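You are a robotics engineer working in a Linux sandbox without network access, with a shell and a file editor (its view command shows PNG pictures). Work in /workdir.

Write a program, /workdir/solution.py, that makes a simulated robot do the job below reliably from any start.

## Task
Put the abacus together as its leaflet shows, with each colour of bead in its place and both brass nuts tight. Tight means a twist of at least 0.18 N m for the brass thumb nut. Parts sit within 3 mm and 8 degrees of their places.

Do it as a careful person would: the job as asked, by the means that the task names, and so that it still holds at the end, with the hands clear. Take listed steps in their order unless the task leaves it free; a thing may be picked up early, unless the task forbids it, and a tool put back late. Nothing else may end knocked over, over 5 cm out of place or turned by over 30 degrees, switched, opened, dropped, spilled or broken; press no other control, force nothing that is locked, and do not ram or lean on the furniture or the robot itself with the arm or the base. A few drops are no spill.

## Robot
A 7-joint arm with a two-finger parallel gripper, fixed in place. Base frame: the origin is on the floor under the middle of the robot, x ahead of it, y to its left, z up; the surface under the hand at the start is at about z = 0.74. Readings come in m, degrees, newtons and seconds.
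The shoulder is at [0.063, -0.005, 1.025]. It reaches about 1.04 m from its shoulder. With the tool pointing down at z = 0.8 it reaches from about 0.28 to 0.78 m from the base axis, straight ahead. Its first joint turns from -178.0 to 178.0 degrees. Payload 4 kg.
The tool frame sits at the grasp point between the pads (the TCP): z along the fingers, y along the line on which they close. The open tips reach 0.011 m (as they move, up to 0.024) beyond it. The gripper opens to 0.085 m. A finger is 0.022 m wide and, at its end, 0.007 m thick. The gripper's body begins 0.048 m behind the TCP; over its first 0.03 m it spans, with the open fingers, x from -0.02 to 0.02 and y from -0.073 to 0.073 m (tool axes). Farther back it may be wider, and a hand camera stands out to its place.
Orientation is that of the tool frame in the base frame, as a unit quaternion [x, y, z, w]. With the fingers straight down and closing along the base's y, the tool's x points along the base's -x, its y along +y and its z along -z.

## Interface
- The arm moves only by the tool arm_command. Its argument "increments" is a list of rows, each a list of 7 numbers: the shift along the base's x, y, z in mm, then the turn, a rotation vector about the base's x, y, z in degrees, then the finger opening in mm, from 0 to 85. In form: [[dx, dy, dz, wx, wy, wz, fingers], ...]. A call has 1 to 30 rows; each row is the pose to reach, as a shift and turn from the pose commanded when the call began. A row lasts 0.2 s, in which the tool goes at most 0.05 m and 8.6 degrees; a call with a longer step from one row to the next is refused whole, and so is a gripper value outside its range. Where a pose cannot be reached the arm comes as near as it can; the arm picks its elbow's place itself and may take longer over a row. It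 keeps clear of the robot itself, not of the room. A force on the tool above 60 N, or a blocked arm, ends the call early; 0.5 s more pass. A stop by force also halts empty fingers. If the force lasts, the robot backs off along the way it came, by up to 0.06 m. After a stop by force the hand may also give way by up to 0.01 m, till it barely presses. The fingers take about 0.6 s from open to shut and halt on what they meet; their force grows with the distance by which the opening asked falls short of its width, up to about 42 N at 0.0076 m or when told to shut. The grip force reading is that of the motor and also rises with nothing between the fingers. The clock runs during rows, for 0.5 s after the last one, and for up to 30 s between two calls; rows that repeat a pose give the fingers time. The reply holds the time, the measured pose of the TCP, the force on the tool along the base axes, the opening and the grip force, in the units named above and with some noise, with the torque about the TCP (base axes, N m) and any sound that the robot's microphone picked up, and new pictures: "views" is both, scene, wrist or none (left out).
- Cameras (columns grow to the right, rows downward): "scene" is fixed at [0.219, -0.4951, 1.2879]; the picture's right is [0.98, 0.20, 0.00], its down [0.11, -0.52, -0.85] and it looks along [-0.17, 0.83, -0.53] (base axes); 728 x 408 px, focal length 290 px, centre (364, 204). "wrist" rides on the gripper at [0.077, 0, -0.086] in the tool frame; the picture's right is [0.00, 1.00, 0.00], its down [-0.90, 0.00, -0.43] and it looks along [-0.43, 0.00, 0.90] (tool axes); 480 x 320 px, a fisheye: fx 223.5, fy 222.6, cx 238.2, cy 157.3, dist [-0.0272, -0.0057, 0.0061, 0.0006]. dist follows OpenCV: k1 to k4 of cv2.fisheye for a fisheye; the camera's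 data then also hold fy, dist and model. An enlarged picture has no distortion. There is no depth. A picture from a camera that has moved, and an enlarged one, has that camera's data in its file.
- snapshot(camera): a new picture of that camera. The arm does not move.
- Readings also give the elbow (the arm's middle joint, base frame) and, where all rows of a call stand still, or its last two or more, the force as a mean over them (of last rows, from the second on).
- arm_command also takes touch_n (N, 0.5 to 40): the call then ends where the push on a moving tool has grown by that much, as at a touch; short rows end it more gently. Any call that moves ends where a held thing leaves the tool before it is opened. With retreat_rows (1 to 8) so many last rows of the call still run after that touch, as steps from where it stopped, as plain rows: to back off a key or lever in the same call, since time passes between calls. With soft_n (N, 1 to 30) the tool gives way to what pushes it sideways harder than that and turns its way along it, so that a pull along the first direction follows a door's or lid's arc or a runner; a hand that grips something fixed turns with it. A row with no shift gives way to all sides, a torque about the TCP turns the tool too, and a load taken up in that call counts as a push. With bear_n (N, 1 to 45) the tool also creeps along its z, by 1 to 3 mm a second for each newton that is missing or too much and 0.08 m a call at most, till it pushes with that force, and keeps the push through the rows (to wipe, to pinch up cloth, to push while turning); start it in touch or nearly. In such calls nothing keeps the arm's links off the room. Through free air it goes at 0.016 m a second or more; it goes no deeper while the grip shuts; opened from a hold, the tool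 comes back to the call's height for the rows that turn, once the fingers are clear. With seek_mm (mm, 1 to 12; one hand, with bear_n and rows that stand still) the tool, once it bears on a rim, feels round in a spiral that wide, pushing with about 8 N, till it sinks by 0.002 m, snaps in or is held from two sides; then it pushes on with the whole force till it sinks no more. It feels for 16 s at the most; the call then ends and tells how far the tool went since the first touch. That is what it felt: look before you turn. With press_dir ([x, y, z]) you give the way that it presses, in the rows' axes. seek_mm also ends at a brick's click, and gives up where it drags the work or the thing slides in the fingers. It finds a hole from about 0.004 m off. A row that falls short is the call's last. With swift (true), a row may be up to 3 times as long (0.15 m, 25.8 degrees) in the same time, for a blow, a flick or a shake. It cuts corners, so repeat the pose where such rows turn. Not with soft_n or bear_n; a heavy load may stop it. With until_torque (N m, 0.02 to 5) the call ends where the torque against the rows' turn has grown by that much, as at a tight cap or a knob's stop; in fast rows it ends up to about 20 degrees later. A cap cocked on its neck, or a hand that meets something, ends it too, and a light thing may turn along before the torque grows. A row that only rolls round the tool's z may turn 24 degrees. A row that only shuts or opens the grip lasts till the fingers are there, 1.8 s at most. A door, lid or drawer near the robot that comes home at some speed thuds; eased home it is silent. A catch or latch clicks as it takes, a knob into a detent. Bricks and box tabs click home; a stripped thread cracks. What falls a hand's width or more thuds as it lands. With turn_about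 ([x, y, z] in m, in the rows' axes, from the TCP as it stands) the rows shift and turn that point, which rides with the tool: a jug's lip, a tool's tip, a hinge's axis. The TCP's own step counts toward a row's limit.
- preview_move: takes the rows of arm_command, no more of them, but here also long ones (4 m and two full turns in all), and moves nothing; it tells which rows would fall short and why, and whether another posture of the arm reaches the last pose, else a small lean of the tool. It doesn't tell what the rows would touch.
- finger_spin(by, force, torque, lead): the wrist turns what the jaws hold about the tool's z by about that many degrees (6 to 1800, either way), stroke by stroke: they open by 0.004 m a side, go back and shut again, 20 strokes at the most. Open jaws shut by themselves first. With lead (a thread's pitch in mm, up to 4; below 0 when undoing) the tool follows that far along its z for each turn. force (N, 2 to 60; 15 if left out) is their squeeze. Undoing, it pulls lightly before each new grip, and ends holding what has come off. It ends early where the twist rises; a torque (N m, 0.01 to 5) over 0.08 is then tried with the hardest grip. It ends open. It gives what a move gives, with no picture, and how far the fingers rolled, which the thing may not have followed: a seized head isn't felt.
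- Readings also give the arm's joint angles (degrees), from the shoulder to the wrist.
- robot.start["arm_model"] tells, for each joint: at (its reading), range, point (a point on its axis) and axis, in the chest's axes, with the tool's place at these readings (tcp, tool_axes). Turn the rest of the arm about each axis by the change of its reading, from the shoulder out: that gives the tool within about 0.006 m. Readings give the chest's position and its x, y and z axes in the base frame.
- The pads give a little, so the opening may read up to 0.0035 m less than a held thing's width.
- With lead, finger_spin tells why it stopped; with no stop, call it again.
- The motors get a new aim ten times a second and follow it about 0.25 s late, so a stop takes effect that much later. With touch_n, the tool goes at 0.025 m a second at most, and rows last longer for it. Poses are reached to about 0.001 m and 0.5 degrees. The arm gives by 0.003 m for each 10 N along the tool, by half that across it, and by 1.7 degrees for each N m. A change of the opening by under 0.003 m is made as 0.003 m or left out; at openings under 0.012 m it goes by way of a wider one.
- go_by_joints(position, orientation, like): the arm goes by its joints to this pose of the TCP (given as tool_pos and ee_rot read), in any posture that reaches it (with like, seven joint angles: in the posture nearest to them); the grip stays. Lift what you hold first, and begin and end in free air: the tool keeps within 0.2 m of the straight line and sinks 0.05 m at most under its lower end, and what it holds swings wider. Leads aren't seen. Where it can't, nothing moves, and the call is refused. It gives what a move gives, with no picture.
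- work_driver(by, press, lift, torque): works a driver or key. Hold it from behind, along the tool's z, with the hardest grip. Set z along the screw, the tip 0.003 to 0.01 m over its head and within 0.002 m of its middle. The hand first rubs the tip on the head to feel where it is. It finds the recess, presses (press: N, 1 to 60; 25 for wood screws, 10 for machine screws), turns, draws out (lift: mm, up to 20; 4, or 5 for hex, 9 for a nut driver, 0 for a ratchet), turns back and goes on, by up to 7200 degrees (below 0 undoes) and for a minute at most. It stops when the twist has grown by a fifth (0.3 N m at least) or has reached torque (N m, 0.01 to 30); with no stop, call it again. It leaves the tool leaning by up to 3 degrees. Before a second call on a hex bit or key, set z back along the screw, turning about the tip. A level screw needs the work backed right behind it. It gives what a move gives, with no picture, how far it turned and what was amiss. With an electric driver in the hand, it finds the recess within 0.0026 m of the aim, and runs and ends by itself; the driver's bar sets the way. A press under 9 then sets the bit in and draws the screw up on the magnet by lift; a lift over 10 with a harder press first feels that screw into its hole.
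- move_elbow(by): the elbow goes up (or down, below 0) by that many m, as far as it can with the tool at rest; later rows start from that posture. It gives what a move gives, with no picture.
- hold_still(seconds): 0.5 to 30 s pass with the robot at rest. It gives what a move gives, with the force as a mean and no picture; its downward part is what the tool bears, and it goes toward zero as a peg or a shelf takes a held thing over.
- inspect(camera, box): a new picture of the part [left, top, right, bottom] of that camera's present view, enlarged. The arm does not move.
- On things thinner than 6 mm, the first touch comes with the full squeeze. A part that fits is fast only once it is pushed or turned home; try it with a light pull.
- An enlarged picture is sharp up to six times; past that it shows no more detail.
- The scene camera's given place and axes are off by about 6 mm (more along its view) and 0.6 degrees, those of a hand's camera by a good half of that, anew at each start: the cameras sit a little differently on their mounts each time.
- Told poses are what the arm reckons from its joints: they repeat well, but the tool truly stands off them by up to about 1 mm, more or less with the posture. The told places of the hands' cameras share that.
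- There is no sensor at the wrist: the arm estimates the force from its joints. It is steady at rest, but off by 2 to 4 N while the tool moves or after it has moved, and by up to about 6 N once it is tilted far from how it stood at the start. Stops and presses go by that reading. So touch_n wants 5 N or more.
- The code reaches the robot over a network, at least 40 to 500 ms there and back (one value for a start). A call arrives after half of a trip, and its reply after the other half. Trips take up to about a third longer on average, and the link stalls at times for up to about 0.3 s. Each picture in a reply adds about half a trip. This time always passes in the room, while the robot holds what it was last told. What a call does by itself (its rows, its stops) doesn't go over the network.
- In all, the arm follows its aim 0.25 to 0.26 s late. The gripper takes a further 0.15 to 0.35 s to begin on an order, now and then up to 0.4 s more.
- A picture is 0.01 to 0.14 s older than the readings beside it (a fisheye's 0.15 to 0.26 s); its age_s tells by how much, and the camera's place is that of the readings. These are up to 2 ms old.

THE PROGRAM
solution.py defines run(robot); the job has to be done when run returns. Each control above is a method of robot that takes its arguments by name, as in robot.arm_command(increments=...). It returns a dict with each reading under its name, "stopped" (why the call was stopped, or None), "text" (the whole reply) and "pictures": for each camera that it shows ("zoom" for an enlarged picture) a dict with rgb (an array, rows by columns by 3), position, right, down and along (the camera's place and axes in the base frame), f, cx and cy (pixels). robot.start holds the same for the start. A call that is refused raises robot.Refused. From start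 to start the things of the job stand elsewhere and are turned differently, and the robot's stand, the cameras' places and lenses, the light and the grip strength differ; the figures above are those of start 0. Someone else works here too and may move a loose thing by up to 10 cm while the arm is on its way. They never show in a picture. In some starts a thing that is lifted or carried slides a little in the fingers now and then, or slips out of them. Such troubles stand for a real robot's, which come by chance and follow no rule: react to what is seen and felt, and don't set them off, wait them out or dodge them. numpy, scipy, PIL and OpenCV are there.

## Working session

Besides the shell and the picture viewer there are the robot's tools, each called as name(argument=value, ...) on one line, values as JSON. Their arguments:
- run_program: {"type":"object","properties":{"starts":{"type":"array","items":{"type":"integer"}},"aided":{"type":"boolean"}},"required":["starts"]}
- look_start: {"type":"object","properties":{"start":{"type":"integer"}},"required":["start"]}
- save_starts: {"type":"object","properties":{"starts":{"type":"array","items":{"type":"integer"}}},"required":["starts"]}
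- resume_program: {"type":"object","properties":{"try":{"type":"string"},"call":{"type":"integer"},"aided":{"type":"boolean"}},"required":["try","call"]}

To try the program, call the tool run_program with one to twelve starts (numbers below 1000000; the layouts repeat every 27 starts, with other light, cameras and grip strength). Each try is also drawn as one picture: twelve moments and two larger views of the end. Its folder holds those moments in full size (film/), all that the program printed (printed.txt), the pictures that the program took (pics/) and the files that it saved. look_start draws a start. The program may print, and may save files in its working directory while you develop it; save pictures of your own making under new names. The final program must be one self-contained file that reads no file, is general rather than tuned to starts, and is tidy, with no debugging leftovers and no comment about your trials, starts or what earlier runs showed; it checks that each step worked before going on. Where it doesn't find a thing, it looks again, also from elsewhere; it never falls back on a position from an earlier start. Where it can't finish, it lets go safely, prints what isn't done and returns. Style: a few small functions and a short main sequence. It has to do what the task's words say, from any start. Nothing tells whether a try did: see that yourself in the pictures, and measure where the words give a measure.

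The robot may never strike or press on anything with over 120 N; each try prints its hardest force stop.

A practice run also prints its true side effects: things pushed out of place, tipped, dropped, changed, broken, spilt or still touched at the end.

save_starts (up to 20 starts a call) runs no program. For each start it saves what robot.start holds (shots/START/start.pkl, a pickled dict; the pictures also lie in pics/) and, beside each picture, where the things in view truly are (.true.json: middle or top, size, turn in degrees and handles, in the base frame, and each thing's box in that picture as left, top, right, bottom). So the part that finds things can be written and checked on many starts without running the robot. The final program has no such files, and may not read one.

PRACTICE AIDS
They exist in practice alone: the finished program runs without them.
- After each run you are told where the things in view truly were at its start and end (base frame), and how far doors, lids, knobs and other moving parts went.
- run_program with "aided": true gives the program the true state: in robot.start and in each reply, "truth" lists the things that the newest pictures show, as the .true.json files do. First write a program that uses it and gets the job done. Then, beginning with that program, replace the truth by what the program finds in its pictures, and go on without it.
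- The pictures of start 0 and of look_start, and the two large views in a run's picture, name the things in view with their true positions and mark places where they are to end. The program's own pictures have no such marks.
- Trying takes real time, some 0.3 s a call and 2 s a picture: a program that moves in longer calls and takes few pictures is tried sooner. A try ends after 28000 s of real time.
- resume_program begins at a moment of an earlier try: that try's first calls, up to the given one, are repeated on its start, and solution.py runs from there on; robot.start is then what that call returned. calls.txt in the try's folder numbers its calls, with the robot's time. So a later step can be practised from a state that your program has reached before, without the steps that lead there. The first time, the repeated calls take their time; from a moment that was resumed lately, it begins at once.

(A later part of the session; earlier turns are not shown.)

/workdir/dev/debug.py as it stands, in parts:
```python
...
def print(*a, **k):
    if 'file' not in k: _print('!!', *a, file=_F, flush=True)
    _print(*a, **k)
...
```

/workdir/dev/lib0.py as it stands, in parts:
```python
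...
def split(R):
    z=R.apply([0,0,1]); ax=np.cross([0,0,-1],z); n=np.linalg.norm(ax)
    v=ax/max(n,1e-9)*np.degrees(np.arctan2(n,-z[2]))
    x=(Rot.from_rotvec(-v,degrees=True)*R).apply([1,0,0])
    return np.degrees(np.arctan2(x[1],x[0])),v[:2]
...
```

```bash
cd /workdir && ls -d */ | head -50; ls runs 2>/dev/null | tail -30; find . -maxdepth 2 -name "027_*" | head -20
```

```text
dev/
pics/
runs/
shots/
src/
src_015/
src_022/
src_final1/
start0/
tmp/
024_start8
024_start89
025_start13
025_start17
025_start35
025_start62
026_start1088
026_start1120
026_start1151
026_start1173
026_start1202
026_start1215
026_start1243
026_start1276
026_start1305
026_start1343
026_start1376
026_start1393
027_start1624
027_start1657
027_start1685
027_start1716
027_start1749
027_start1777
027_start1806
027_start1834
027_start1838
027_start1868
027_start1908
027_start1936
./runs/027_start1624
./runs/027_start1777
./runs/027_start1749
./runs/027_start1806
./runs/027_start1685
./runs/027_start1908
./runs/027_start1936
./runs/027_start1868
./runs/027_start1834
./runs/027_start1657
./runs/027_start1716
./runs/027_start1838
```

```bash
cd /workdir && ls runs/027_start1834 runs/027_start1834/film; cat runs/027_start1834/printed.txt; tail -25 runs/027_start1834/calls.txt | cut -c1-400
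```

```text
runs/027_start1834:
calls.txt
film.png
printed.txt
solution.py
Trying again: the arm was stopped on its way.
Stopped: the arm was stopped on its way. Not done: yellow bead, brown bead, brown bead, yellow bead, brown bead, brown bead, yellow bead, brown bead, beam, red bead, red bead, red bead, top bar, nut, nut
100 219.1 s inspect
101 220.6 s arm_command
102 223.1 s arm_command
103 223.5 s inspect
104 227.2 s arm_command
105 229.1 s arm_command
106 231.1 s arm_command
107 233.0 s arm_command
108 233.4 s inspect
109 237.1 s arm_command
110 237.5 s inspect
111 242.5 s arm_command
112 243.0 s inspect
113 245.1 s arm_command
114 247.4 s arm_command
115 249.3 s arm_command
116 251.2 s arm_command
117 252.7 s arm_command
118 257.0 s arm_command
119 261.4 s arm_command
120 265.6 s arm_command
121 267.5 s arm_command
122 269.4 s arm_command
123 272.9 s arm_command
124 274.2 s arm_commandls: cannot access 'runs/027_start1834/film': No such file or directory
```

```bash
cd /workdir && cat src/a_geom.py src/d_plan.py src/f_task.py; cat build.sh; ls src dev
```

```text
"""Puts the abacus together: lower beads, beam, red beads, top bar and both thumb nuts.

Things are found and measured by matching their outlines to the edges in wrist pictures.
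Lengths are in mm, angles in degrees; a pose is a 4x4 matrix, in the base frame unless noted.
"""
from contextlib import suppress
from dataclasses import dataclass, replace
from functools import partial
from itertools import product
from typing import Callable

import cv2
import numpy as np
from numpy.linalg import inv, norm
from scipy import fft
from scipy.optimize import least_squares
from scipy.spatial.transform import Rotation

TABLE, MAT_TOP = 740.0, 748.5
SHOULDER = np.array([60.0, 0.0, 1025.0])
UPPER_ARM, FOREARM, HAND = 421.0, 314.0, 309.5
TRAVEL_Z, SURVEY_Z = 1040.0, 1110.0

# The frame: places along its row, and heights over its foot.
RODS, STUDS = (-50, 0, 50), (-98, 98)
BASE_TOP, LEDGE, POST_TOP, ROD_TOP, STUD_TOP = 32, 132, 188, 202, 210

PLAY = 11    # how much wider than a part the fingers open
LOOK_ROLLS = (0, 15, -15, 30, -30, 45, -45, 0)    # each attempt at a part looks at it from another side
# The twist (N m) asked of each run of strokes; the last ones allow for pads that slip early.
NUT_TORQUES = (0.3, 0.3, 0.3, 0.3, 0.27, 0.25, 0.25, 0.23)


class Trouble(Exception):
    """A step has failed."""


class Lost(Trouble):
    """A part has left the fingers."""


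# ---------------------------------------------------------------- geometry

def pose(at=(0, 0, 0), turn=(0, 0, 0)):
    m = np.eye(4)
    m[:3, :3] = cv2.Rodrigues(np.radians(turn))[0]
    m[:3, 3] = at
    return m


def yawed(angle):
    return pose(turn=(0, 0, angle))


def raised(m, by):
    return pose((0, 0, by)) @ m


def backed(tool, by):
    return tool @ pose((0, 0, -by))


def moved(m, points):
    return np.asarray(points) @ m[:3, :3].T + m[:3, 3]


def unit(vectors):
    return vectors / (norm(vectors, axis=-1, keepdims=True) + 1e-12)


def turn_of(m):
    return Rotation.from_matrix(m[:3, :3]).as_rotvec(degrees=True)


def tilt_of(m):
    return np.degrees(np.arccos(np.clip(m[2, 2], -1, 1)))


def distance(a, b):
    return norm(a[:3, 3] - b[:3, 3])


def angle_between(a, b):
    return norm(turn_of(a @ inv(b)))


def levelled(m, slight):
    """The pose without its tilt, if that is slight."""
    if tilt_of(m) > slight:
        return m
    return pose(m[:3, 3], (0, 0, np.degrees(np.arctan2(m[1, 0], m[0, 0]))))


DOWN = pose(turn=(180, 0, 0))


def from_polar(azimuth, radius, z, lean=0, cant=0, roll=0):
    """Tool pose about the arm's first joint; lean points the fingers outward, roll 0 has the camera outside."""
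    column = pose((*SHOULDER[:2], 0), (0, 0, azimuth))
    return column @ pose((radius, 0, z), (cant, -lean, 0)) @ yawed(roll) @ DOWN


def to_polar(m):
    x, y = m[:2, 3] - SHOULDER[:2]
    azimuth = np.degrees(np.arctan2(y, x))
    local = yawed(-azimuth) @ m
    lean, cant = unit(local[:2, 2]) * tilt_of(local @ DOWN)
    upright = pose(turn=(-cant, lean, 0)) @ local
    roll = np.degrees(np.arctan2(upright[1, 0], upright[0, 0]))
    return np.array([azimuth, np.hypot(x, y), m[2, 3], lean, cant, roll])


def curve(start, targets, step):
    """Tool poses from target to target, curving round the arm's base."""
    path = [start]
    for target in targets:
        a, b = to_polar(path[-1]), to_polar(target)
        swing, out, up, lean, cant, roll = b - a
        length = norm([np.radians(swing) * max(a[1], b[1]), out, up])
        angle = abs(swing + roll) + 0.5 * abs(swing) + np.hypot(lean, cant)
        path += [from_polar(*p) for p in np.linspace(a, b, int(max(length / step, angle / 7.5)) + 2)[1:]]
    return path[1:] + path[-1:]


def can_reach(tool, spare=7):
    """Whether the arm gets there, elbow up, with its wrist neither straight nor at its stop."""
    wrist = moved(tool, (0, 0, -HAND)) - SHOULDER
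    stretch, hinge = norm(wrist), np.cross((0, 0, 1), wrist)
    if not 280 < stretch < UPPER_ARM + FOREARM - spare:
        return False
    droop = np.degrees(np.arccos((FOREARM ** 2 + stretch ** 2 - UPPER_ARM ** 2) / (2 * FOREARM * stretch)))
    forearm = moved(pose(turn=droop * unit(hinge)), unit(wrist))
    return 10 < np.degrees(np.arccos(min(1, forearm @ tool[:3, 2]))) < 112


def within_reach(polar):
    """The tool pose at these polar coordinates, leaned outward as far as the arm needs."""
    for extra in range(60):
        m = from_polar(*np.add(polar, [0, 0, 0, extra, 0, 0]))
        if can_reach(m, spare=15):
            return m
    raise Trouble("a place is out of reach")


def aloft(tool):
    return within_reach(to_polar(raised(tool, TRAVEL_Z - tool[2, 3])))


# ---------------------------------------------------------------- room for the hand

def clearance(tools, opening, solids):
    """For each tool pose, the least distance between the hand or forearm and the solids."""
    tools, spheres = np.array(tools), hand_spheres(opening)
    hand = np.einsum("nij,kj->nki", tools[:, :3, :3], spheres[:, :3]) + tools[:, None, :3, 3]
    forearm = hand[:, -1:] + (SHOULDER - hand[:, -1:]) * np.linspace(0.06, 0.4, 6)[:, None]
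    centres, radii = np.hstack([hand, forearm]), np.r_[spheres[:, 3], [48] * 6]
    return np.min([(gap(solid, centres) - radii).min(1) for solid in solids], axis=0)


def leeway(places, shape, solids):
    """For each pose of a part, about the least distance between it and the solids."""
    spine = np.outer(np.linspace(-1, 1, 13), (shape.half[0] - shape.half[1], 0, 0))
    spines = np.array([moved(place, spine) for place in places])
    return np.min([gap(solid, spines).min(1) for solid in solids], axis=0) - shape.half[1]


def awkwardness(tools, opening, solids):
    """A cost for each tool pose that grows as the hand gets cramped or the arm nears its limits."""
    rolls = np.array([abs(to_polar(tool)[5]) for tool in tools])
    room = clearance(tools, opening, solids)
    cost = 8 * np.exp(-np.maximum(room, 0) / 5) - 2 * np.minimum(room, 0) + 0.3 * (rolls / 90) ** 2
    return np.where((rolls < 145) & [can_reach(tool) for tool in tools], cost, np.inf)


def cheapest(costs):
    if np.isinf(costs.min()):
        raise Trouble("a place is out of reach")
    return costs.argmin()


def holds(shape):
    """Ways to grip a part across its y axis, as (cost, tool pose in the part's frame)."""
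    pitches = range(-30, 151 if shape is NUT else 81, 10)
    slides, offsets = ([0], (-5, 0, 5)) if shape.is_round else (range(-90, 91, 15), [0])
    for pitch, slide, offset, short in product(pitches, slides, offsets, (0, 1.5, 3, 4.5)):
        depth = shape.half[2] - 2.5 - short - fingertip(shape.width)
        hold = pose((slide, 0, 0), (0, -pitch, 0)) @ DOWN @ pose((offset, 0, depth))
        cost = abs(pitch) / 15 + abs(slide) / 25 + abs(offset) / 10 + short * 0.4
        yield cost + 4 * (not is_handy(shape, hold)), hold


def pitch_of(hold):
    """How far the tool is pitched from the part's axis; above 0 the camera is uppermost."""
    return np.degrees(np.arctan2(hold[2, 0], -hold[2, 2]))


def is_handy(shape, hold):
    """Whether a part that is held like this can be mounted without taking it anew."""
    if shape is NUT:
        return abs(pitch_of(hold)) < 2 and norm(hold[:2, 3]) < 2 and hold[2, 3] < fingertip(NUT.width) - 2
    return -15 < pitch_of(hold) < 35


def distinct(things):
    """The things without those that overlap an earlier one."""
    kept = []
    for thing in things:
        if all(min(gap(solid_of(thing), k.pose[:3, 3]), gap(solid_of(k), thing.pose[:3, 3])) > 8 for k in kept):
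            kept.append(thing)
    return kept


# ---------------------------------------------------------------- what lies on the desk

# Where the hand stands for a survey: azimuth, radius and lean.
STATIONS = [(72, 400, 14), (48, 400, 14), (24, 400, 14), (0, 400, 14),
            (0, 550, 28), (20, 550, 28), (40, 550, 28), (58, 520, 25)]
SURVEY_SHIFTS = [(0, 0, 0), (-11, 70, -4), (10, -50, 0), (-24, 130, 0)]


class Desk:
    def __init__(self, arm):
        self.arm, self.surveys = arm, 0
        self.mat = self.frame = None
        self.loose = []     # parts that lie about
        self.fitted = []    # parts on the frame, with their poses in its coordinates

    def survey(self):
        """Looks over the whole desk, from other places each time."""
        shift = SURVEY_SHIFTS[self.surveys % len(SURVEY_SHIFTS)]
        self.surveys += 1
        views = []
        for azimuth, radius, lean in np.add(STATIONS, shift):
            self.arm.travel(within_reach([azimuth, radius, SURVEY_Z, lean, 0, 0]))
            views.append(self.arm.look_ahead())
        return views

    def explore(self):
        """Finds the mat, the frame and the parts, and calibrates the camera on the frame."""
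        views = self.find_frame()
        for roll in (135, 45, -45, -135):
            self.arm.overlook(raised(self.frame.pose, 160), roll, lean=0, z=TRAVEL_Z + 15)
            views.append(self.arm.look_ahead())
        sights = [(view, measure(view, self.frame, (5, 5, 3, 0.5, 0.5, 2), 10)) for view in views]
        sightings = [(view, view.matches(frame, 2)) for view, frame in sights if frame.score > 0.65]
        for tolerance in (8, 2, 0.7):
            spread = (5, 5, 0, 0, 0, 2, 3, 3, 3, 0.4, 0.4, 0.4)
            self.frame.pose, change = solve(self.frame.pose, spread, sightings, tolerance)
            self.arm.mount[:] = self.arm.mount @ change
        self.find_mat(views)
        self.take_stock(views)

    def find_mat(self, views):
        """Measures the mat, with its y pointing away from the arm."""
        for _ in range(3):
            mat = Thing(MAT, greenest_patch(views))
            mat.pose = mat.pose @ yawed(180 * (moved(inv(mat.pose), SHOULDER)[1] > 0))
            for reach in (8, 5, 3):
                sightings = [(view, view.matches(mat, reach)) for view in views]
                mat.pose, _ = solve(mat.pose, (5, 5, 0, 0, 0, 1), sightings, reach / 2)
            if max(view.agreement(mat)[0] for view in views) > 0.4:
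                self.mat = mat
                return
            views += self.survey()
        raise Trouble("the mat is not to be seen")

    def frame_shape(self, *added):
        return replace(FRAME, outline=partial(frame_outline, fitted=[*self.fitted, *added]))

    def find_frame(self):
        """Surveys the desk until the frame is found; returns the views."""
        for _ in range(3):
            views = self.survey()
            found = [measure(view, guess, (5, 5, 0, 0, 0, 2), 8)
                     for guess in scan(views, self.frame_shape(), 3, 0.3, 4)
                     for view in views if view.trace(guess)[3].mean() > 0.8]
            best = max(found, key=lambda t: t.score, default=None)
            if best and best.score > 0.68:
                self.frame = best
                return views
        raise Trouble("the frame is not to be seen")

    def track_frame(self, view, *added):
        """Measures the frame anew; False if it is not about where it was."""
        found = measure(view, replace(self.frame, shape=self.frame_shape(*added)), (3, 3, 0, 0, 0, 1), 4)
        if found.score > 0.68:
            self.frame = found
        return found.score > 0.68

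    def take_stock(self, views, thorough=False):
        """Adds the loose parts that the views show to the known ones, and returns them."""
        def is_loose(part):
            x, y, z = moved(inv(self.frame.pose), part.pose[:3, 3])
            on_a_rod = min(np.hypot(x - rod, y) for rod in RODS) < 18
            off_mat = abs(moved(inv(self.mat.pose), part.pose[:3, 3])) - MAT.half
            return not on_a_rod and -12 < z < 55 and off_mat[0] < 160 and off_mat[1] < 200

        seen = [part for view in views for part in spot(view, thorough) if is_loose(part)]
        seen = distinct(sorted(seen, key=lambda part: -part.score))
        self.loose = distinct(seen + self.loose)
        return seen

    def find(self, wanted, roll):
        """A loose part like the wanted one, as seen just now from above with the hand at that roll."""
        def nearest(parts, at):
            alike = [t for t in parts if t.name == wanted.name]
            return min(alike, key=lambda t: distance(t.pose, at) + 1000 * (t.score < 0.8), default=None)

        for thorough in (False, True):
            if thorough:
                self.take_stock(self.survey(), thorough)
            while guess := nearest(self.loose, self.frame.pose):
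                self.loose.remove(guess)
                self.arm.overlook(guess.pose, roll)
                if part := nearest(self.take_stock([self.arm.look(guess.pose, 160)], thorough), guess.pose):
                    return part
        raise Trouble(f"no {wanted.name} is to be seen")

    def frame_solids(self):
        solids = [(np.eye(4), FRAME.half, False)] + UPRIGHTS + [solid_of(part) for part in self.fitted]
        return [(self.frame.pose @ at, *size) for at, *size in solids]

    def fixtures(self, part):
        """The frame, and what has to be reckoned with around the mat and the part: the leaflet and walls."""
        x, y, _ = moved(inv(self.mat.pose), part.pose[:3, 3])
        leaflet = pose((0, max(MAT.half[1], y + 30), 0), (-30, 0, 0))
        walls = [yawed(-90 * side) @ pose((0, max(MAT.half[0] + 150, side * x + 30), 0)) for side in (-1, 1)]
        bounds = [(self.mat.pose @ at @ pose((0, 100, 0)), (600, 100, 400), False) for at in (leaflet, *walls)]
        return self.frame_solids() + bounds

    def obstacles(self, part, within=260):
        return self.fixtures(part) + [solid_of(t) for t in self.loose if 15 < distance(t.pose, part.pose) < within]

    def plan_grip(self, part, tried):
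        """Turns the part's axes so that it is best gripped across y, and returns the hold."""
        width = part.shape.width
        headings = [part.pose @ yawed(a) for a in range(0, 360, 15 if part.shape.is_round else 180)]
        options = [(cost, heading, hold) for cost, hold in holds(part.shape) for heading in headings]
        tools = np.array([heading @ hold for _, heading, hold in options])
        ground = [(pose((0, 0, TABLE - 50)), (2000, 2000, 50), False),
                  (raised(self.mat.pose, -20), np.add(MAT.half, (2, 2, 20)), False)]
        costs = awkwardness(tools, width + PLAY, self.obstacles(part)) + [option[0] for option in options]
        headroom = clearance(tools, width + PLAY, ground) + fingertip(width + PLAY) - fingertip(width)
        costs += np.where(headroom > -10, 6 * np.maximum(1.2 - headroom, 0), np.inf)
        costs += 0.4 * norm(tools[:, :3, 1] - self.arm.tool[:3, 1], axis=1)
        for tool in tried:
            costs += 3 * (distance(tool, part.pose) < 40) * (tools[:, :3, 1] @ tool[:3, 1] > 0.9)
        _, part.pose, hold = options[cheapest(costs)]
        return hold


cd /workdir; cat src/[a-z]_*.py > final.py
if [ "$1" = final ]; then cp final.py solution.py; else cat final.py "$@" dev/debug.py > solution.py; fi
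python3 -c "import ast;ast.parse(open('/workdir/solution.py').read())"
dev:
debug.py
ends.py
exp_bar.py
exp_flip.py
exp_flip2.py
exp_look.py
exp_nut.py
exp_torque.py
geo.py
geo2.py
geo3.py
geo4.py
lib0.py
m1.py
m2.py
m3.py
meas.py
ov.py
survey_probe.py
t1.py
t2.py
t3.py
t4.py
t5.py
t_nut.py
t_re.py

src:
a_geom.py
b_shapes.py
c_vision.py
d_plan.py
e_arm.py
f_task.py
g_steps.py
```

View /workdir/runs/027_start1834/film.png

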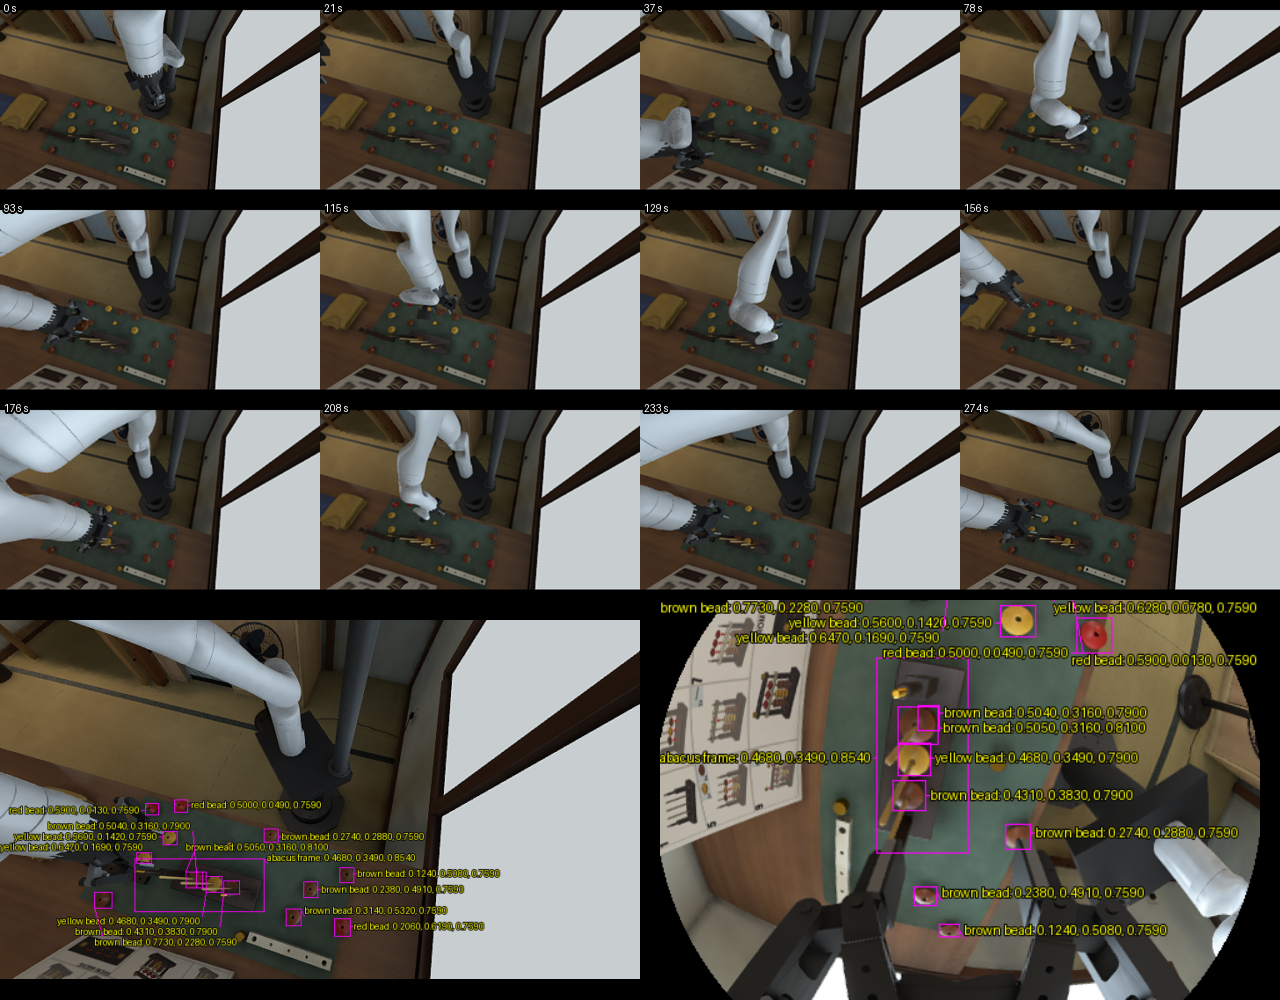

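```bash
cd /workdir && cat dev/debug.py dev/ends.py; diff solution.py final.py && echo same; sh build.sh; wc -l solution.py
```

```text
# ======== DEBUG HOOKS (development only)
import pickle, sys, time, os
np.set_printoptions(suppress=True, precision=1, linewidth=220)
_V, _M, _F = [], [], open('dbg.txt', 'w')
def _p(*a): print(*a, file=_F, flush=True)
_print = print
def print(*a, **k):
    if 'file' not in k: _print('!!', *a, file=_F, flush=True)
    _print(*a, **k)
def _s(m): return f'{m[:3,3]} {turn_of(m).round(2).tolist()}'
_vi = View.__init__
def _vinit(self, picture, mount):
    _vi(self, picture, mount); self.n = len(_V)
    d = {k: v for k, v in picture.items() if k != 'rgb'}; d['png'] = cv2.imencode('.png', picture['rgb'])[1]; d['free'] = self.free; d['tool'] = _A[0].tool; d['opening'] = _A[0].opening
    _V.append(d)
View.__init__ = _vinit
_A, _D = [], []; _T0 = time.time()
_ai = Arm.__init__
def _ainit(self, robot): _A.append(self); _ai(self, robot)
Arm.__init__ = _ainit
_di = Desk.__init__
def _dinit(self, arm): _D.append(self); _di(self, arm)
Desk.__init__ = _dinit
_me = measure
def measure(view, thing, *a, **k):
    r = _me(view, thing, *a, **k); f = sys._getframe(1)
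    while f.f_code.co_name.startswith('<'): f = f.f_back
    who = f.f_code.co_name
    _M.append((view.n, who, r.shape.name, [(t.shape.name, t.pose) for t in getattr(r.shape.outline, 'keywords', {}).get('fitted', [])], thing.pose, r.pose, r.score))
    if who != 'spot':
        extra = ''
        if who == 'check_load': extra = f' inhand {_s(inv(_A[0].tool @ DOWN) @ r.pose)} onframe {(inv(_D[0].frame.pose) @ r.pose)[:3,3]}'
        _p(f'  v{view.n} {who} {r.shape.name} {r.score:.2f} d {_s(inv(thing.pose) @ r.pose)}{extra}')
    return r
_no = Arm.note
def _note(self, r):
    _no(self, r); f = sys._getframe(1); chain = []
    while f and f.f_code.co_name not in ('run', 'install', '_install'): chain.append(f.f_code.co_name); f = f.f_back
    ex = [l for l in r['text'].split('\n') if l.split(':')[0] not in ('clock','tool_pos','ee_rot','force','wrist_torque','opening','gripper_force','joint angles','elbow','chest position','chest axes') and not l.startswith(('joints allow', 'mean force'))]
    err = ''
    path = sys._getframe(1).f_locals.get('path')
    if path: err = f'err {(self.tool - path[-1])[:3,3]} {norm(turn_of(self.tool @ inv(path[-1]))):.2f}'
    _p(f"    . {r['clock']:.0f}/{time.time()-_T0:.0f} {'<'.join(chain[1:4])} {to_polar(self.tool)} {err} op {self.opening:.1f} F {r['force']} T {r['wrist_torque'][2]} q {np.round(r['joint angles']).astype(int).tolist()}", *(['##', str(r['stopped'])[:70], [e[:70] for e in ex if not e.startswith('stopped')]] if ex or r['stopped'] else []))
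    return r
Arm.note = _note
_pg = Desk.plan_grip
def _plan(self, part, *a):
    r = _pg(self, part, *a); t = part.pose @ r
    _p(f'  plan {part.colour} {part.shape.name} {part.pose[:3,3]} tilt {tilt_of(part.pose):.0f} sc {part.score:.2f} hold {r[:3,3]} pitch {pitch_of(r):.0f} polar {to_polar(t)} room {clearance([t], 2*part.shape.half[1]+PLAY, self.obstacles(part))}')
    return r
Desk.plan_grip = _plan
_ex = Desk.explore
def _explore(self):
    _ex(self); _p('mount', _s(self.arm.mount), 'frame', _s(self.frame.pose), 'mat', _s(self.mat.pose))
    for t in self.loose: _p(f'  stock {t.colour} {t.shape.name} {t.pose[:3,3]} tilt {tilt_of(t.pose):.0f} {t.score:.2f}')
Desk.explore = _explore
_in = install
def install(desk, *a):
    _p('INSTALL', a[0].name, a[0].pose[[0,2],3]); _in(desk, *a)
_run = run
def run(robot):
    t0 = time.time()
    try: _run(robot)
    finally:
        for d in _V: d['free'] = cv2.imencode('.png', d['free'])[1]
        pickle.dump(dict(views=_V, meas=_M, mount=_A[0].mount, frame=_D[0].frame and _D[0].frame.pose, mat=_D[0].mat and _D[0].mat.pose), open('dbg.pkl', 'wb'))
        _p('real', time.time() - t0, 'cpu', time.process_time())
"""last two wrist views of each run + the scene's end"""
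import sys; sys.path.insert(0,'/workdir/dev')
from ov import *
ims=[]
for d in sorted(glob.glob(f'/workdir/runs/{sys.argv[1]}*')):
    im=cv2.imread(d+'/film.png'); print(d[-12:],im.shape)
same
1111 solution.py
```

run_program(starts=[1834])

```text
start 1834: the program ran to its end; ended at 1485 s after 543 calls; force stops 0; side effects: none; picture: runs/028_start1834/film.png
truly, at the start (base frame, m): abacus frame middle [0.468, 0.349, 0.854], turned 137.0 degrees; brown bead middle [0.274, 0.288, 0.759], turned 85.0 degrees; yellow bead middle [0.406, 0.148, 0.759], turned 85.0 degrees; brown bead middle [0.347, 0.21, 0.759], turned 166.0 degrees; brown bead middle [0.238, 0.491, 0.759], turned -114.0 degrees; yellow bead middle [0.31, 0.359, 0.759], turned -66.0 degrees; brown bead middle [0.535, 0.18, 0.759], turned 54.0 degrees; brown bead middle [0.314, 0.532, 0.759], turned 58.0 degrees; yellow bead middle [0.628, 0.078, 0.759], turned -125.0 degrees; brown bead middle [0.773, 0.228, 0.759], turned -166.0 degrees; brown bead middle [0.124, 0.508, 0.759], turned -179.0 degrees; yellow bead middle [0.647, 0.169, 0.759], turned -120.0 degrees; brown bead middle [0.353, 0.307, 0.759], turned 25.0 degrees; red bead middle [0.5, 0.049, 0.759], turned 119.0 degrees; red bead middle [0.206, 0.619, 0.759], turned -109.0 degrees; red bead middle [0.59, 0.013, 0.759], turned 162.0 degrees
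truly, at the end (base frame, m): abacus frame middle [0.468, 0.349, 0.854], turned 137.0 degrees; brown bead middle [0.431, 0.383, 0.81], turned -21.0 degrees; yellow bead middle [0.468, 0.349, 0.81], turned 18.0 degrees; brown bead middle [0.504, 0.316, 0.81], turned 98.0 degrees; brown bead middle [0.431, 0.383, 0.83], turned 122.0 degrees; yellow bead middle [0.467, 0.349, 0.79], turned 165.0 degrees; brown bead middle [0.431, 0.383, 0.79], turned 1.0 degrees; brown bead middle [0.504, 0.315, 0.83], turned -120.0 degrees; yellow bead middle [0.467, 0.349, 0.85], turned 168.0 degrees; brown bead middle [0.432, 0.383, 0.85], turned -46.0 degrees; brown bead middle [0.504, 0.315, 0.85], turned 49.0 degrees; yellow bead middle [0.468, 0.35, 0.83], turned 138.0 degrees; brown bead middle [0.505, 0.315, 0.79], turned -100.0 degrees; red bead middle [0.504, 0.315, 0.906], turned 76.0 degrees; red bead middle [0.431, 0.383, 0.906], turned 133.0 degrees; red bead middle [0.468, 0.349, 0.906], turned 120.0 degrees
Trying again: the brown bead does not lie as it was seen.
Trying again: a part slipped out of the fingers.
Trying again: a part slipped out of the fingers.
The abacus is together and both nuts are tight.
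```

```bash
cd /workdir && grep -n "INSTALL\|!!" runs/028_start1834/dbg.txt; grep -o "q \[.*\]" runs/028_start1834/dbg.txt | sed 's/q //; s/\].*/]/' | python3 -c "
import sys,numpy as np
q=np.array([eval(l) for l in sys.stdin]); print(q.min(0),q.max(0)); print(q[::4,2].tolist())"; sed -n 1,20p runs/027_start1834/calls.txt | tr '\n' ';'
```

```text
54:INSTALL brown bead [-50.  42.]
77:INSTALL yellow bead [ 0. 42.]
100:INSTALL brown bead [50. 42.]
123:INSTALL brown bead [-50.  62.]
147:INSTALL yellow bead [ 0. 62.]
171:INSTALL brown bead [50. 62.]
195:INSTALL brown bead [-50.  82.]
201:!! Trying again: the brown bead does not lie as it was seen.
230:INSTALL yellow bead [ 0. 82.]
254:INSTALL brown bead [50. 82.]
278:INSTALL brown bead [-50. 102.]
291:!! Trying again: a part slipped out of the fingers.
319:INSTALL yellow bead [  0. 102.]
343:INSTALL brown bead [ 50. 102.]
375:INSTALL beam [  0. 140.]
402:INSTALL red bead [-50. 158.]
426:INSTALL red bead [  0. 158.]
450:INSTALL red bead [ 50. 158.]
474:INSTALL top bar [  0. 196.]
501:INSTALL nut [-98. 212.]
515:!! Trying again: a part slipped out of the fingers.
567:INSTALL nut [ 98. 212.]
626:!! The abacus is together and both nuts are tight.
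[   7  -15  -58   29  -51   27 -167] [ 94  72  83 124  37  99 135]
[0, 12, 30, 14, 23, 23, 55, 60, 25, 59, 56, 39, 40, 61, 68, 33, 67, 59, 54, 46, 77, 74, 29, 29, 57, 56, 61, 16, 18, 60, 60, 34, 36, 60, 64, 14, 48, 43, 29, 23, 46, 1, 7, 34, 36, 21, 38, 35, 16, 43, 32, 21, 50, 48, 7, 8, 46, 46, 48, 36, 58, 52, 52, 38, 58, 54, 26, 26, 56, 56, 45, 46, 55, 53, 45, 39, 52, 24, 25, 57, 7, 36, -22, -20, -17, -23, -10, -14, -14, -28, -8, -10, -10, -58, -26, -26, -12]
1 0.2 s snapshot;2 3.0 s arm_command;3 9.5 s go_by_joints;4 10.8 s arm_command;5 11.2 s inspect;6 13.4 s arm_command;7 13.8 s inspect;8 16.2 s arm_command;9 16.5 s inspect;10 18.8 s arm_command;11 19.2 s inspect;12 21.4 s arm_command;13 21.8 s inspect;14 24.3 s arm_command;15 24.7 s inspect;16 27.1 s arm_command;17 27.5 s inspect;18 29.8 s arm_command;19 30.1 s inspect;20 36.9 s arm_command;
```

```bash
cd /workdir && for d in runs/02[0-9]_*/dbg.txt; do grep -o "q \[.*\]" $d | sed 's/q //; s/\].*/]/' | python3 -c "
import sys,numpy as np
q=np.array([eval(l) for l in sys.stdin])[3:]; print('$d'[5:-8],q.min(0),q.max(0))"; done
```

```text
020_start1 [ -28   -8  -24   24  -66   39 -136] [ 86  70  44 108  31  99 152]
021_start7 [ 20  30 -34  74  10  71 -14] [ 29  33 -19  80  18  80  43]
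022_start10 [ -21   -8  -49   11  -37   22 -166] [ 83  78  61 131  30  93 132]
022_start15 [  -4  -11  -56   16  -50   27 -168] [104  78  81 121  36 101 133]
022_start16 [  -4   -4  -21   17  -48   32 -127] [108  80  79 114  14 106 133]
022_start21 [  -2   -7  -56   23  -28   23 -168] [ 78  77  45 123  37  96 121]
022_start24 [  -7  -19  -53   17  -55   26 -163] [ 96  79  80 122  37  97 123]
022_start25 [  -5   -9  -58   33  -42   23 -167] [ 90  71  68 124  37  98 118]
022_start4 [   0   -1   -9   12  -34   32 -127] [ 78  81  56 112   7 105 136]
022_start8 [  -7   -8  -12   24  -37   31 -117] [ 86  74  54 112   7  98 136]
023_start11 [  -8   -9  -52   15  -57   20 -166] [100  78  65 131  38 104 123]
023_start13 [ -10  -10  -55   13  -44   25 -167] [102  80  73 124  37 100 131]
023_start17 [  -6   -3  -41   19  -10   29 -133] [ 69  76  16 115  30 100 124]
023_start18 [  -1   -8  -53   24  -41   24 -166] [ 85  81  72 122  36 102 130]
023_start19 [   2   -7  -58   11  -41   22 -166] [101  79  69 125  38 100 123]
023_start2 [ -13  -13  -55   19  -81   31 -167] [104  79  76 124  41 108 138]
023_start22 [   4   -9  -56   12  -31    4 -167] [ 72  78  42 135  39  95 132]
023_start23 [  -4   -7  -55   18  -29   25 -168] [ 80  77  48 120  39  95 122]
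023_start3 [  18   -4  -33   22  -37   24 -126] [ 81  75  49 115  22 102 132]
023_start33 [  -1  -13  -52   17  -46   19 -164] [105  78  75 134  30  92 137]
023_start35 [ -23   -6  -43   15  -11   28 -130] [ 58  82  18 112  28  95 123]
023_start5 [ -11    1  -48   15   -7   34 -136] [ 71  81  16 110  37 103 123]
024_start35 [  -4   -5  -38   25  -11   51 -130] [ 54  56  18 102  25  95 123]
024_start62 [   1   -6  -30   25  -16   51 -127] [ 65  56  26 102  20  94 126]
024_start8 [ -10    1   -4   14  -61   34 -118] [ 70  81  54 113   2  98 135]
024_start89 [ -26    1  -15   14  -68   33 -119] [ 68  82  49  96   5  98 134]
025_start13 [   2   -8  -17   24  -25   30 -123] [ 79  74  39 122  11  96 131]
025_start17 [  -6   -3  -48   21   -7   36 -133] [ 63  76  10 113  36 100 124]
025_start35 [  -5   -1  -38   15  -11   36 -130] [ 59  76  18 110  25  96 124]
025_start62 [  -1   -1  -31   16  -17   35 -127] [ 62  76  27 111  20  94 126]
028_start1834 [   7  -15  -58   29  -51   27 -167] [ 94  72  83 124  37  99 135]
```

```bash
cd /workdir && cat > solution.py <<'E'
def run(robot):
    print(robot.start["text"])
    print(robot.start["stopped"])
E
```

```text
(no output)
```

resume_program(try="027_start1834", call=118)

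```text
start 1834: the program ran to its end; ended at 257 s after 0 calls; force stops 0; side effects: ab bead is still touched; picture: runs/029_start1834/film.png
truly, at the start (base frame, m): abacus frame middle [0.468, 0.349, 0.854], turned 137.0 degrees; brown bead middle [0.274, 0.288, 0.759], turned 85.0 degrees; yellow bead middle [0.406, 0.148, 0.759], turned 85.0 degrees; brown bead middle [0.347, 0.21, 0.759], turned 166.0 degrees; brown bead middle [0.238, 0.491, 0.759], turned -114.0 degrees; yellow bead middle [0.31, 0.359, 0.759], turned -66.0 degrees; brown bead middle [0.535, 0.18, 0.759], turned 54.0 degrees; brown bead middle [0.314, 0.532, 0.759], turned 58.0 degrees; yellow bead middle [0.628, 0.078, 0.759], turned -125.0 degrees; brown bead middle [0.773, 0.228, 0.759], turned -166.0 degrees; brown bead middle [0.124, 0.508, 0.759], turned -179.0 degrees; yellow bead middle [0.647, 0.169, 0.759], turned -120.0 degrees; brown bead middle [0.353, 0.307, 0.759], turned 25.0 degrees; red bead middle [0.5, 0.049, 0.759], turned 119.0 degrees; red bead middle [0.206, 0.619, 0.759], turned -109.0 degrees; red bead middle [0.59, 0.013, 0.759], turned 162.0 degrees
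truly, at the end (base frame, m): abacus frame middle [0.468, 0.349, 0.854], turned 137.0 degrees; brown bead middle [0.274, 0.288, 0.759], turned 85.0 degrees; yellow bead middle [0.418, 0.295, 1.026], turned 35.0 degrees; brown bead middle [0.505, 0.316, 0.81], turned 94.0 degrees; brown bead middle [0.238, 0.491, 0.759], turned -114.0 degrees; yellow bead middle [0.468, 0.349, 0.79], turned 164.0 degrees; brown bead middle [0.431, 0.383, 0.79], turned -23.0 degrees; brown bead middle [0.314, 0.532, 0.759], turned 58.0 degrees; yellow bead middle [0.628, 0.078, 0.759], turned -125.0 degrees; brown bead middle [0.773, 0.228, 0.759], turned -166.0 degrees; brown bead middle [0.124, 0.508, 0.759], turned -179.0 degrees; yellow bead middle [0.647, 0.169, 0.759], turned -120.0 degrees; brown bead middle [0.504, 0.316, 0.79], turned -102.0 degrees; red bead middle [0.5, 0.049, 0.759], turned 119.0 degrees; red bead middle [0.206, 0.619, 0.759], turned -109.0 degrees; red bead middle [0.59, 0.013, 0.759], turned 162.0 degrees
clock: 257.0
tool_pos: [0.4181, 0.2953, 1.0409]
ee_rot: [0.984, -0.18, 0.001, 0.001]
force: [-0.7, -0.4, 0.0]
wrist_torque: [0.21, -0.07, -0.13]
opening: 0.0412
gripper_force: 32.5
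joint angles: [175.5, -46.6, 91.0, 81.7, 47.0, 95.1, -99.5]
elbow: [0.3611, -0.012, 1.3191]
out of reach, approached as far as the arm can: row 16 (row 16: joint 1 at its end (1 is at the shoulder); short by 0.006 m and 3.0 degrees)
joints allow a turn about the tool's z of: [80.0, -270.0]
chest position: [-0.0, 0.0002, 1.0248]
chest axes: [[1.0, 0.0, 0.0], [0.0, 1.0, 0.0], [0.0, 0.0, 1.0]]
None
```

```bash
cd /workdir && cat > solution.py <<'E'
def run(robot):
    def show(r): print(r["clock"], r["tool_pos"], r["ee_rot"], r["joint angles"], r["elbow"], r["stopped"], [l for l in r["text"].split("\n") if l.split(':')[0] not in ('clock','tool_pos','ee_rot','force','wrist_torque','opening','gripper_force','joint angles','elbow','chest position','chest axes')])
    show(robot.start)
    for i in range(3):
        try: show(robot.move_elbow(by=0.3))
        except robot.Refused as e: print("refused", e)
E
sed -n 54,170p runs/028_start1834/dbg.txt | grep -v "^  v" | sed 's/err.*q \[/q [/' | cut -c1-150
```

```text
INSTALL brown bead [-50.  42.]
    . 72/52 go<travel<overlook [  46.7  372.8 1040.2   13.9    0.1   -0. ] q [76, -1, 30, 110, 0, 57, 0]
  plan brown bead [353.7 307.6 760.8] tilt 0 sc 0.98 hold [ 0.   0.  15.2] pitch 0 polar [ 46.3 425.3 776.    0.   -0.   43.6] room [18.6]
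    . 78/56 go<travel<close_in [ 46.3 425.5 810.4  -0.   -0.5  43.3] q [62, 36, 23, 110, -20, 39, 62]
  plan brown bead [352.5 307.6 758.6] tilt 0 sc 0.98 hold [ 0.   0.  15.2] pitch 0 polar [ 46.4 424.5 773.7   0.   -0.   43.4] room [19.5]
    . 81/59 go<pick_up [ 46.4 424.4 795.4  -0.1   0.1  43.6] q [61, 37, 21, 110, -22, 37, 64]
    . 83/60 feel<pick_up [ 46.4 424.7 773.9  -0.1   0.1  43.7] q [60, 40, 19, 111, -23, 33, 65]
    . 85/63 grip<pick_up [ 46.4 424.9 774.2  -0.1   0.1  43.7] q [60, 40, 19, 111, -23, 34, 65]
    . 87/65 go<pick_up [ 46.4 424.5 819.6   0.    0.1  43.7] q [62, 34, 23, 109, -20, 40, 63]
    . 93/70 go<travel<line_up [  38.2  484.8 1039.3    0.    -0.3  -81.1] q [72, 33, 60, 77, -28, 85, -57]
    . 96/73 go<line_up<slide_on [ 35.4 545.5 999.4   0.   -0.3 -78.3] q [62, 41, 55, 69, -33, 85, -55]
    . 98/75 go<line_up<slide_on [ 35.3 543.6 979.7  -0.   -0.6 -77.6] q [63, 42, 55, 72, -33, 82, -54]
    . 100/80 feel<slide_on [ 35.3 544.5 955.1   0.1  -0.6 -77.7] q [63, 44, 55, 74, -35, 79, -52]
    . 104/93 feel<slide_on [ 35.3 544.2 908.5   0.1  -0.5 -77.6] q [63, 46, 53, 79, -37, 73, -50]
    . 106/96 let_go<slide_on [ 35.3 543.5 907.9   0.1  -0.5 -77.6] q [63, 46, 53, 79, -37, 73, -50] ## None ['heard: thud']
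    . 108/97 go<slide_on [ 35.3 543.3 990.    0.1  -0.5 -77.7] q [63, 42, 56, 71, -33, 84, -54]
    . 110/98 go<travel<is_fitted [  38.1  484.6 1039.7   -0.1   -0.2  -81.1] q [72, 33, 60, 77, -28, 86, -57]
INSTALL yellow bead [ 0. 42.]
    . 115/100 go<travel<overlook [  55.5  387.2 1040.2   13.7   -0.1   -0. ] q [93, 2, 39, 108, -2, 57, 2]
  plan yellow bead [309.5 360.  761.5] tilt 0 sc 0.99 hold [ 0.   0.  15.2] pitch 0 polar [ 55.3 438.  776.7   0.   -0.   19.7] room [19.]
    . 120/104 go<travel<close_in [ 55.3 438.  811.5   0.    0.1  19.6] q [74, 37, 28, 107, -26, 42, 44]
  plan yellow bead [308.9 359.9 758.8] tilt 0 sc 0.99 hold [ 0.   0.  15.2] pitch 0 polar [ 55.3 437.6 774.    0.   -0.   19.6] room [19.5]
    . 123/106 go<pick_up [ 55.3 437.9 795.7   0.    0.1  19.6] q [73, 39, 27, 108, -27, 39, 44]
    . 125/107 feel<pick_up [ 55.4 437.3 774.2   0.1  -0.4  19.7] q [72, 41, 25, 109, -28, 36, 45]
    . 128/111 grip<pick_up [ 55.4 437.5 774.7   0.1  -0.4  19.7] q [73, 41, 25, 109, -28, 36, 45]
    . 129/114 go<pick_up [ 55.4 436.8 819.6   0.1  -0.4  19.7] q [75, 36, 28, 107, -24, 42, 42]
    . 135/118 go<travel<line_up [  44.   479.4 1039.7    0.3   -0.   -86.6] q [80, 33, 64, 79, -30, 86, -61]
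    . 138/120 go<line_up<slide_on [ 40.6 537.6 999.6  -0.1  -0.1 -83.6] q [69, 42, 59, 70, -35, 86, -58]
    . 140/122 go<line_up<slide_on [ 40.6 536.3 979.9  -0.   -0.4 -83.3] q [70, 42, 59, 73, -35, 83, -57]
    . 142/124 feel<slide_on [ 40.6 536.7 955.3  -0.   -0.4 -83.3] q [70, 44, 59, 76, -37, 80, -56]
    . 146/127 feel<slide_on [ 40.6 536.4 907.3  -0.   -0.4 -83.3] q [70, 47, 56, 81, -39, 73, -54]
    . 148/129 let_go<slide_on [ 40.6 536.4 907.4  -0.   -0.4 -83.3] q [70, 47, 56, 81, -39, 73, -54] ## None ['heard: thud']
    . 150/130 go<slide_on [ 40.5 536.7 990.2  -0.   -0.4 -83.2] q [70, 42, 59, 72, -35, 84, -58]
    . 152/131 go<travel<is_fitted [  44.1  479.4 1039.5   -0.    -0.   -86.8] q [80, 33, 64, 79, -29, 86, -61]
INSTALL brown bead [50. 42.]
    . 156/133 go<travel<overlook [  21.   457.  1040.4   13.9    0.     0.1] q [62, 15, 52, 98, -16, 60, 16]
  plan brown bead [535.  180.9 759.8] tilt 0 sc 0.98 hold [ 0.   0.  15.2] pitch 0 polar [ 20.8 508.3 775.    0.   -0.    9.2] room [16.7]
    . 162/137 go<travel<close_in [ 20.8 508.2 809.1  -0.2   0.    9.3] q [44, 47, 39, 93, -35, 54, 38]
  plan brown bead [534.8 181.1 758.6] tilt 0 sc 0.98 hold [ 0.   0.  15.2] pitch 0 polar [ 20.9 508.2 773.8   0.   -0.    9.1] room [16.6]
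    . 164/140 go<pick_up [ 21.  508.2 796.3   0.    0.1   8.6] q [44, 48, 38, 93, -36, 52, 38]
    . 167/141 feel<pick_up [ 20.8 507.9 773.5   0.3  -0.4   9.3] q [43, 50, 37, 94, -37, 48, 40]
    . 169/144 grip<pick_up [ 20.8 508.2 773.9   0.3  -0.4   9.3] q [43, 50, 37, 94, -37, 48, 40]
    . 170/146 go<pick_up [ 20.8 508.2 819.1   0.3  -0.4   9.3] q [45, 46, 40, 93, -34, 54, 38]
    . 176/151 go<travel<line_up [  50.   478.5 1040.3    0.3    0.1  -92.4] q [88, 34, 67, 79, -31, 86, -65]
    . 178/154 go<line_up<slide_on [ 45.9 535.  999.2  -0.1  -0.  -88.9] q [76, 43, 63, 71, -37, 87, -62]
    . 180/155 go<line_up<slide_on [ 46.  533.  978.9  -1.3  -0.8 -88.8] q [77, 44, 62, 73, -37, 85, -61]
    . 182/159 feel<slide_on [ 46.  533.2 954.3  -1.1  -0.8 -88.8] q [77, 45, 61, 76, -38, 82, -61]
    . 186/165 feel<slide_on [ 46.  533.5 907.   -1.2  -0.9 -88.8] q [77, 48, 60, 80, -41, 76, -58]
    . 188/167 let_go<slide_on [ 46.  533.6 907.3  -1.2  -0.9 -88.8] q [77, 48, 60, 80, -41, 76, -58] ## None ['heard: thud']
    . 190/168 go<slide_on [ 45.9 532.2 988.8  -1.3  -0.4 -88.8] q [76, 44, 63, 72, -37, 87, -61]
    . 192/169 go<travel<is_fitted [  49.9  479.5 1039.7    0.    -0.1  -92.9] q [87, 34, 68, 79, -32, 87, -65]
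INSTALL brown bead [-50.  62.]
    . 197/172 go<travel<overlook [  36.5  320.2 1040.2   14.2    0.    -0.3] q [87, -12, 42, 117, 12, 58, -14]
  plan brown bead [347.  210.6 759.3] tilt 0 sc 0.96 hold [ 0.   0.  15.2] pitch 0 polar [ 36.3 356.  774.5  -0.   -0.   -6.2] room [25.]
    . 202/175 go<travel<close_in [ 36.1 355.2 809.2  -0.4  -0.1  -5.9] q [64, 33, 38, 123, -34, 36, 29]
  plan brown bead [346.6 210.7 758.9] tilt 0 sc 0.96 hold [ 0.   0.  15.2] pitch 0 polar [ 36.3 355.7 774.1  -0.   -0.   -6.3] room [25.4]
    . 204/178 go<pick_up [ 36.4 355.9 796.6   0.3  -0.2  -6.8] q [62, 34, 36, 124, -37, 33, 30]
    . 207/179 feel<pick_up [ 36.3 356.4 774.1   0.1   0.2  -6.2] q [60, 37, 33, 124, -41, 30, 35]
    . 209/182 grip<pick_up [ 36.4 356.5 774.4   0.1   0.2  -6.2] q [60, 37, 33, 124, -41, 30, 35]
    . 210/184 go<pick_up [ 36.2 356.2 819.    0.1   0.2  -6.1] q [64, 31, 39, 123, -34, 37, 28]
    . 212/185 go<carry_near [ 37.8 418.3 819.   -0.2   0.1  -6.3] q [64, 37, 39, 111, -33, 44, 25]
    . 217/189 go<travel<line_up [  38.1  485.2 1039.8    0.2   -0.3  -80.6] q [75, 35, 67, 78, -32, 87, -53]
    . 219/191 go<line_up<slide_on [ 35.4 544.8 999.4   0.1   0.2 -78.2] q [64, 43, 61, 69, -37, 87, -52]
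    . 221/193 go<line_up<slide_on [ 35.3 544.6 979.7   0.3  -0.2 -78.1] q [65, 44, 61, 72, -37, 84, -51]
    . 223/195 feel<slide_on [ 35.3 544.9 955.3   0.3  -0.2 -78.1] q [65, 46, 61, 74, -39, 81, -50]
    . 228/199 feel<slide_on [ 35.3 545.3 907.3   0.3  -0.2 -78.2] q [65, 48, 59, 79, -41, 75, -48]
    . 229/200 let_go<slide_on [ 35.3 545.4 907.5   0.1  -0.4 -78.1] q [65, 48, 59, 79, -41, 75, -48]
    . 231/201 go<slide_on [ 35.3 543.9 989.9   0.1  -0.4 -78.1] q [65, 44, 61, 70, -37, 86, -52]
    . 233/202 go<travel<is_fitted [  38.   484.9 1039.6   -0.1    0.1  -81. ] q [74, 35, 66, 77, -32, 87, -54]
INSTALL yellow bead [ 0. 62.]
    . 238/205 go<travel<overlook [  23.6  325.2 1039.9   14.1    0.1    0.1] q [91, -15, 54, 117, 18, 60, -20]
  plan yellow bead [406.4 148.2 761.2] tilt 0 sc 0.98 hold [ 0.   0.  15.2] pitch 0 polar [ 23.2 376.8 776.4   0.   -0.    6.8] room [60.9]
    . 243/209 go<travel<close_in [ 23.1 376.8 811.9  -0.1   0.    6.7] q [59, 39, 52, 119, -45, 44, 52]
  plan yellow bead [405.9 148.4 758.6] tilt 0 sc 0.98 hold [ 0.   0.  15.2] pitch 0 polar [ 23.2 376.4 773.8   0.   -0.    6.8] room [59.3]
    . 246/211 go<pick_up [ 23.2 375.6 795.7  -0.2   0.    6.6] q [57, 40, 49, 120, -47, 42, 53]
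    . 248/212 feel<pick_up [ 23.2 377.5 773.6   0.2  -0.4   7.1] q [55, 42, 46, 121, -51, 38, 56]
    . 250/216 grip<pick_up [ 23.2 377.4 773.8   0.6  -0.2   7. ] q [55, 42, 46, 121, -51, 38, 57]
    . 252/218 go<pick_up [ 23.2 376.9 818.4   0.6  -0.2   7.1] q [60, 38, 53, 120, -44, 44, 51]
    . 253/219 go<carry_near [ 28.7 426.7 818.4   0.2  -0.    6.9] q [62, 41, 50, 110, -42, 49, 47]
    . 258/223 go<travel<line_up [  43.9  479.6 1040.    -0.    -0.3  -86.6] q [85, 42, 83, 79, -41, 94, -51]
    . 260/226 go<line_up<slide_on [ 40.7 536.6 999.7  -0.1   0.2 -83.2] q [74, 49, 77, 71, -47, 93, -50]
    . 262/227 go<line_up<slide_on [ 40.5 536.  979.1  -0.2  -0.6 -83.6] q [75, 50, 76, 74, -47, 90, -49]
    . 265/231 feel<slide_on [ 40.5 536.6 953.7  -0.2  -0.6 -83.6] q [76, 52, 76, 76, -49, 88, -48]
    . 269/237 feel<slide_on [ 40.5 536.5 908.4  -0.2  -0.6 -83.6] q [76, 54, 74, 81, -51, 82, -46]
    . 271/240 let_go<slide_on [ 40.5 536.5 908.4  -0.2  -0.6 -83.6] q [76, 54, 74, 81, -51, 82, -46]
    . 273/241 go<slide_on [ 40.5 536.2 990.1  -0.1  -0.7 -83.6] q [75, 50, 77, 72, -47, 92, -50]
    . 275/242 go<travel<is_fitted [  44.1  478.6 1038.9   -0.2   -0.2  -86.6] q [85, 42, 83, 79, -41, 94, -51]
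```

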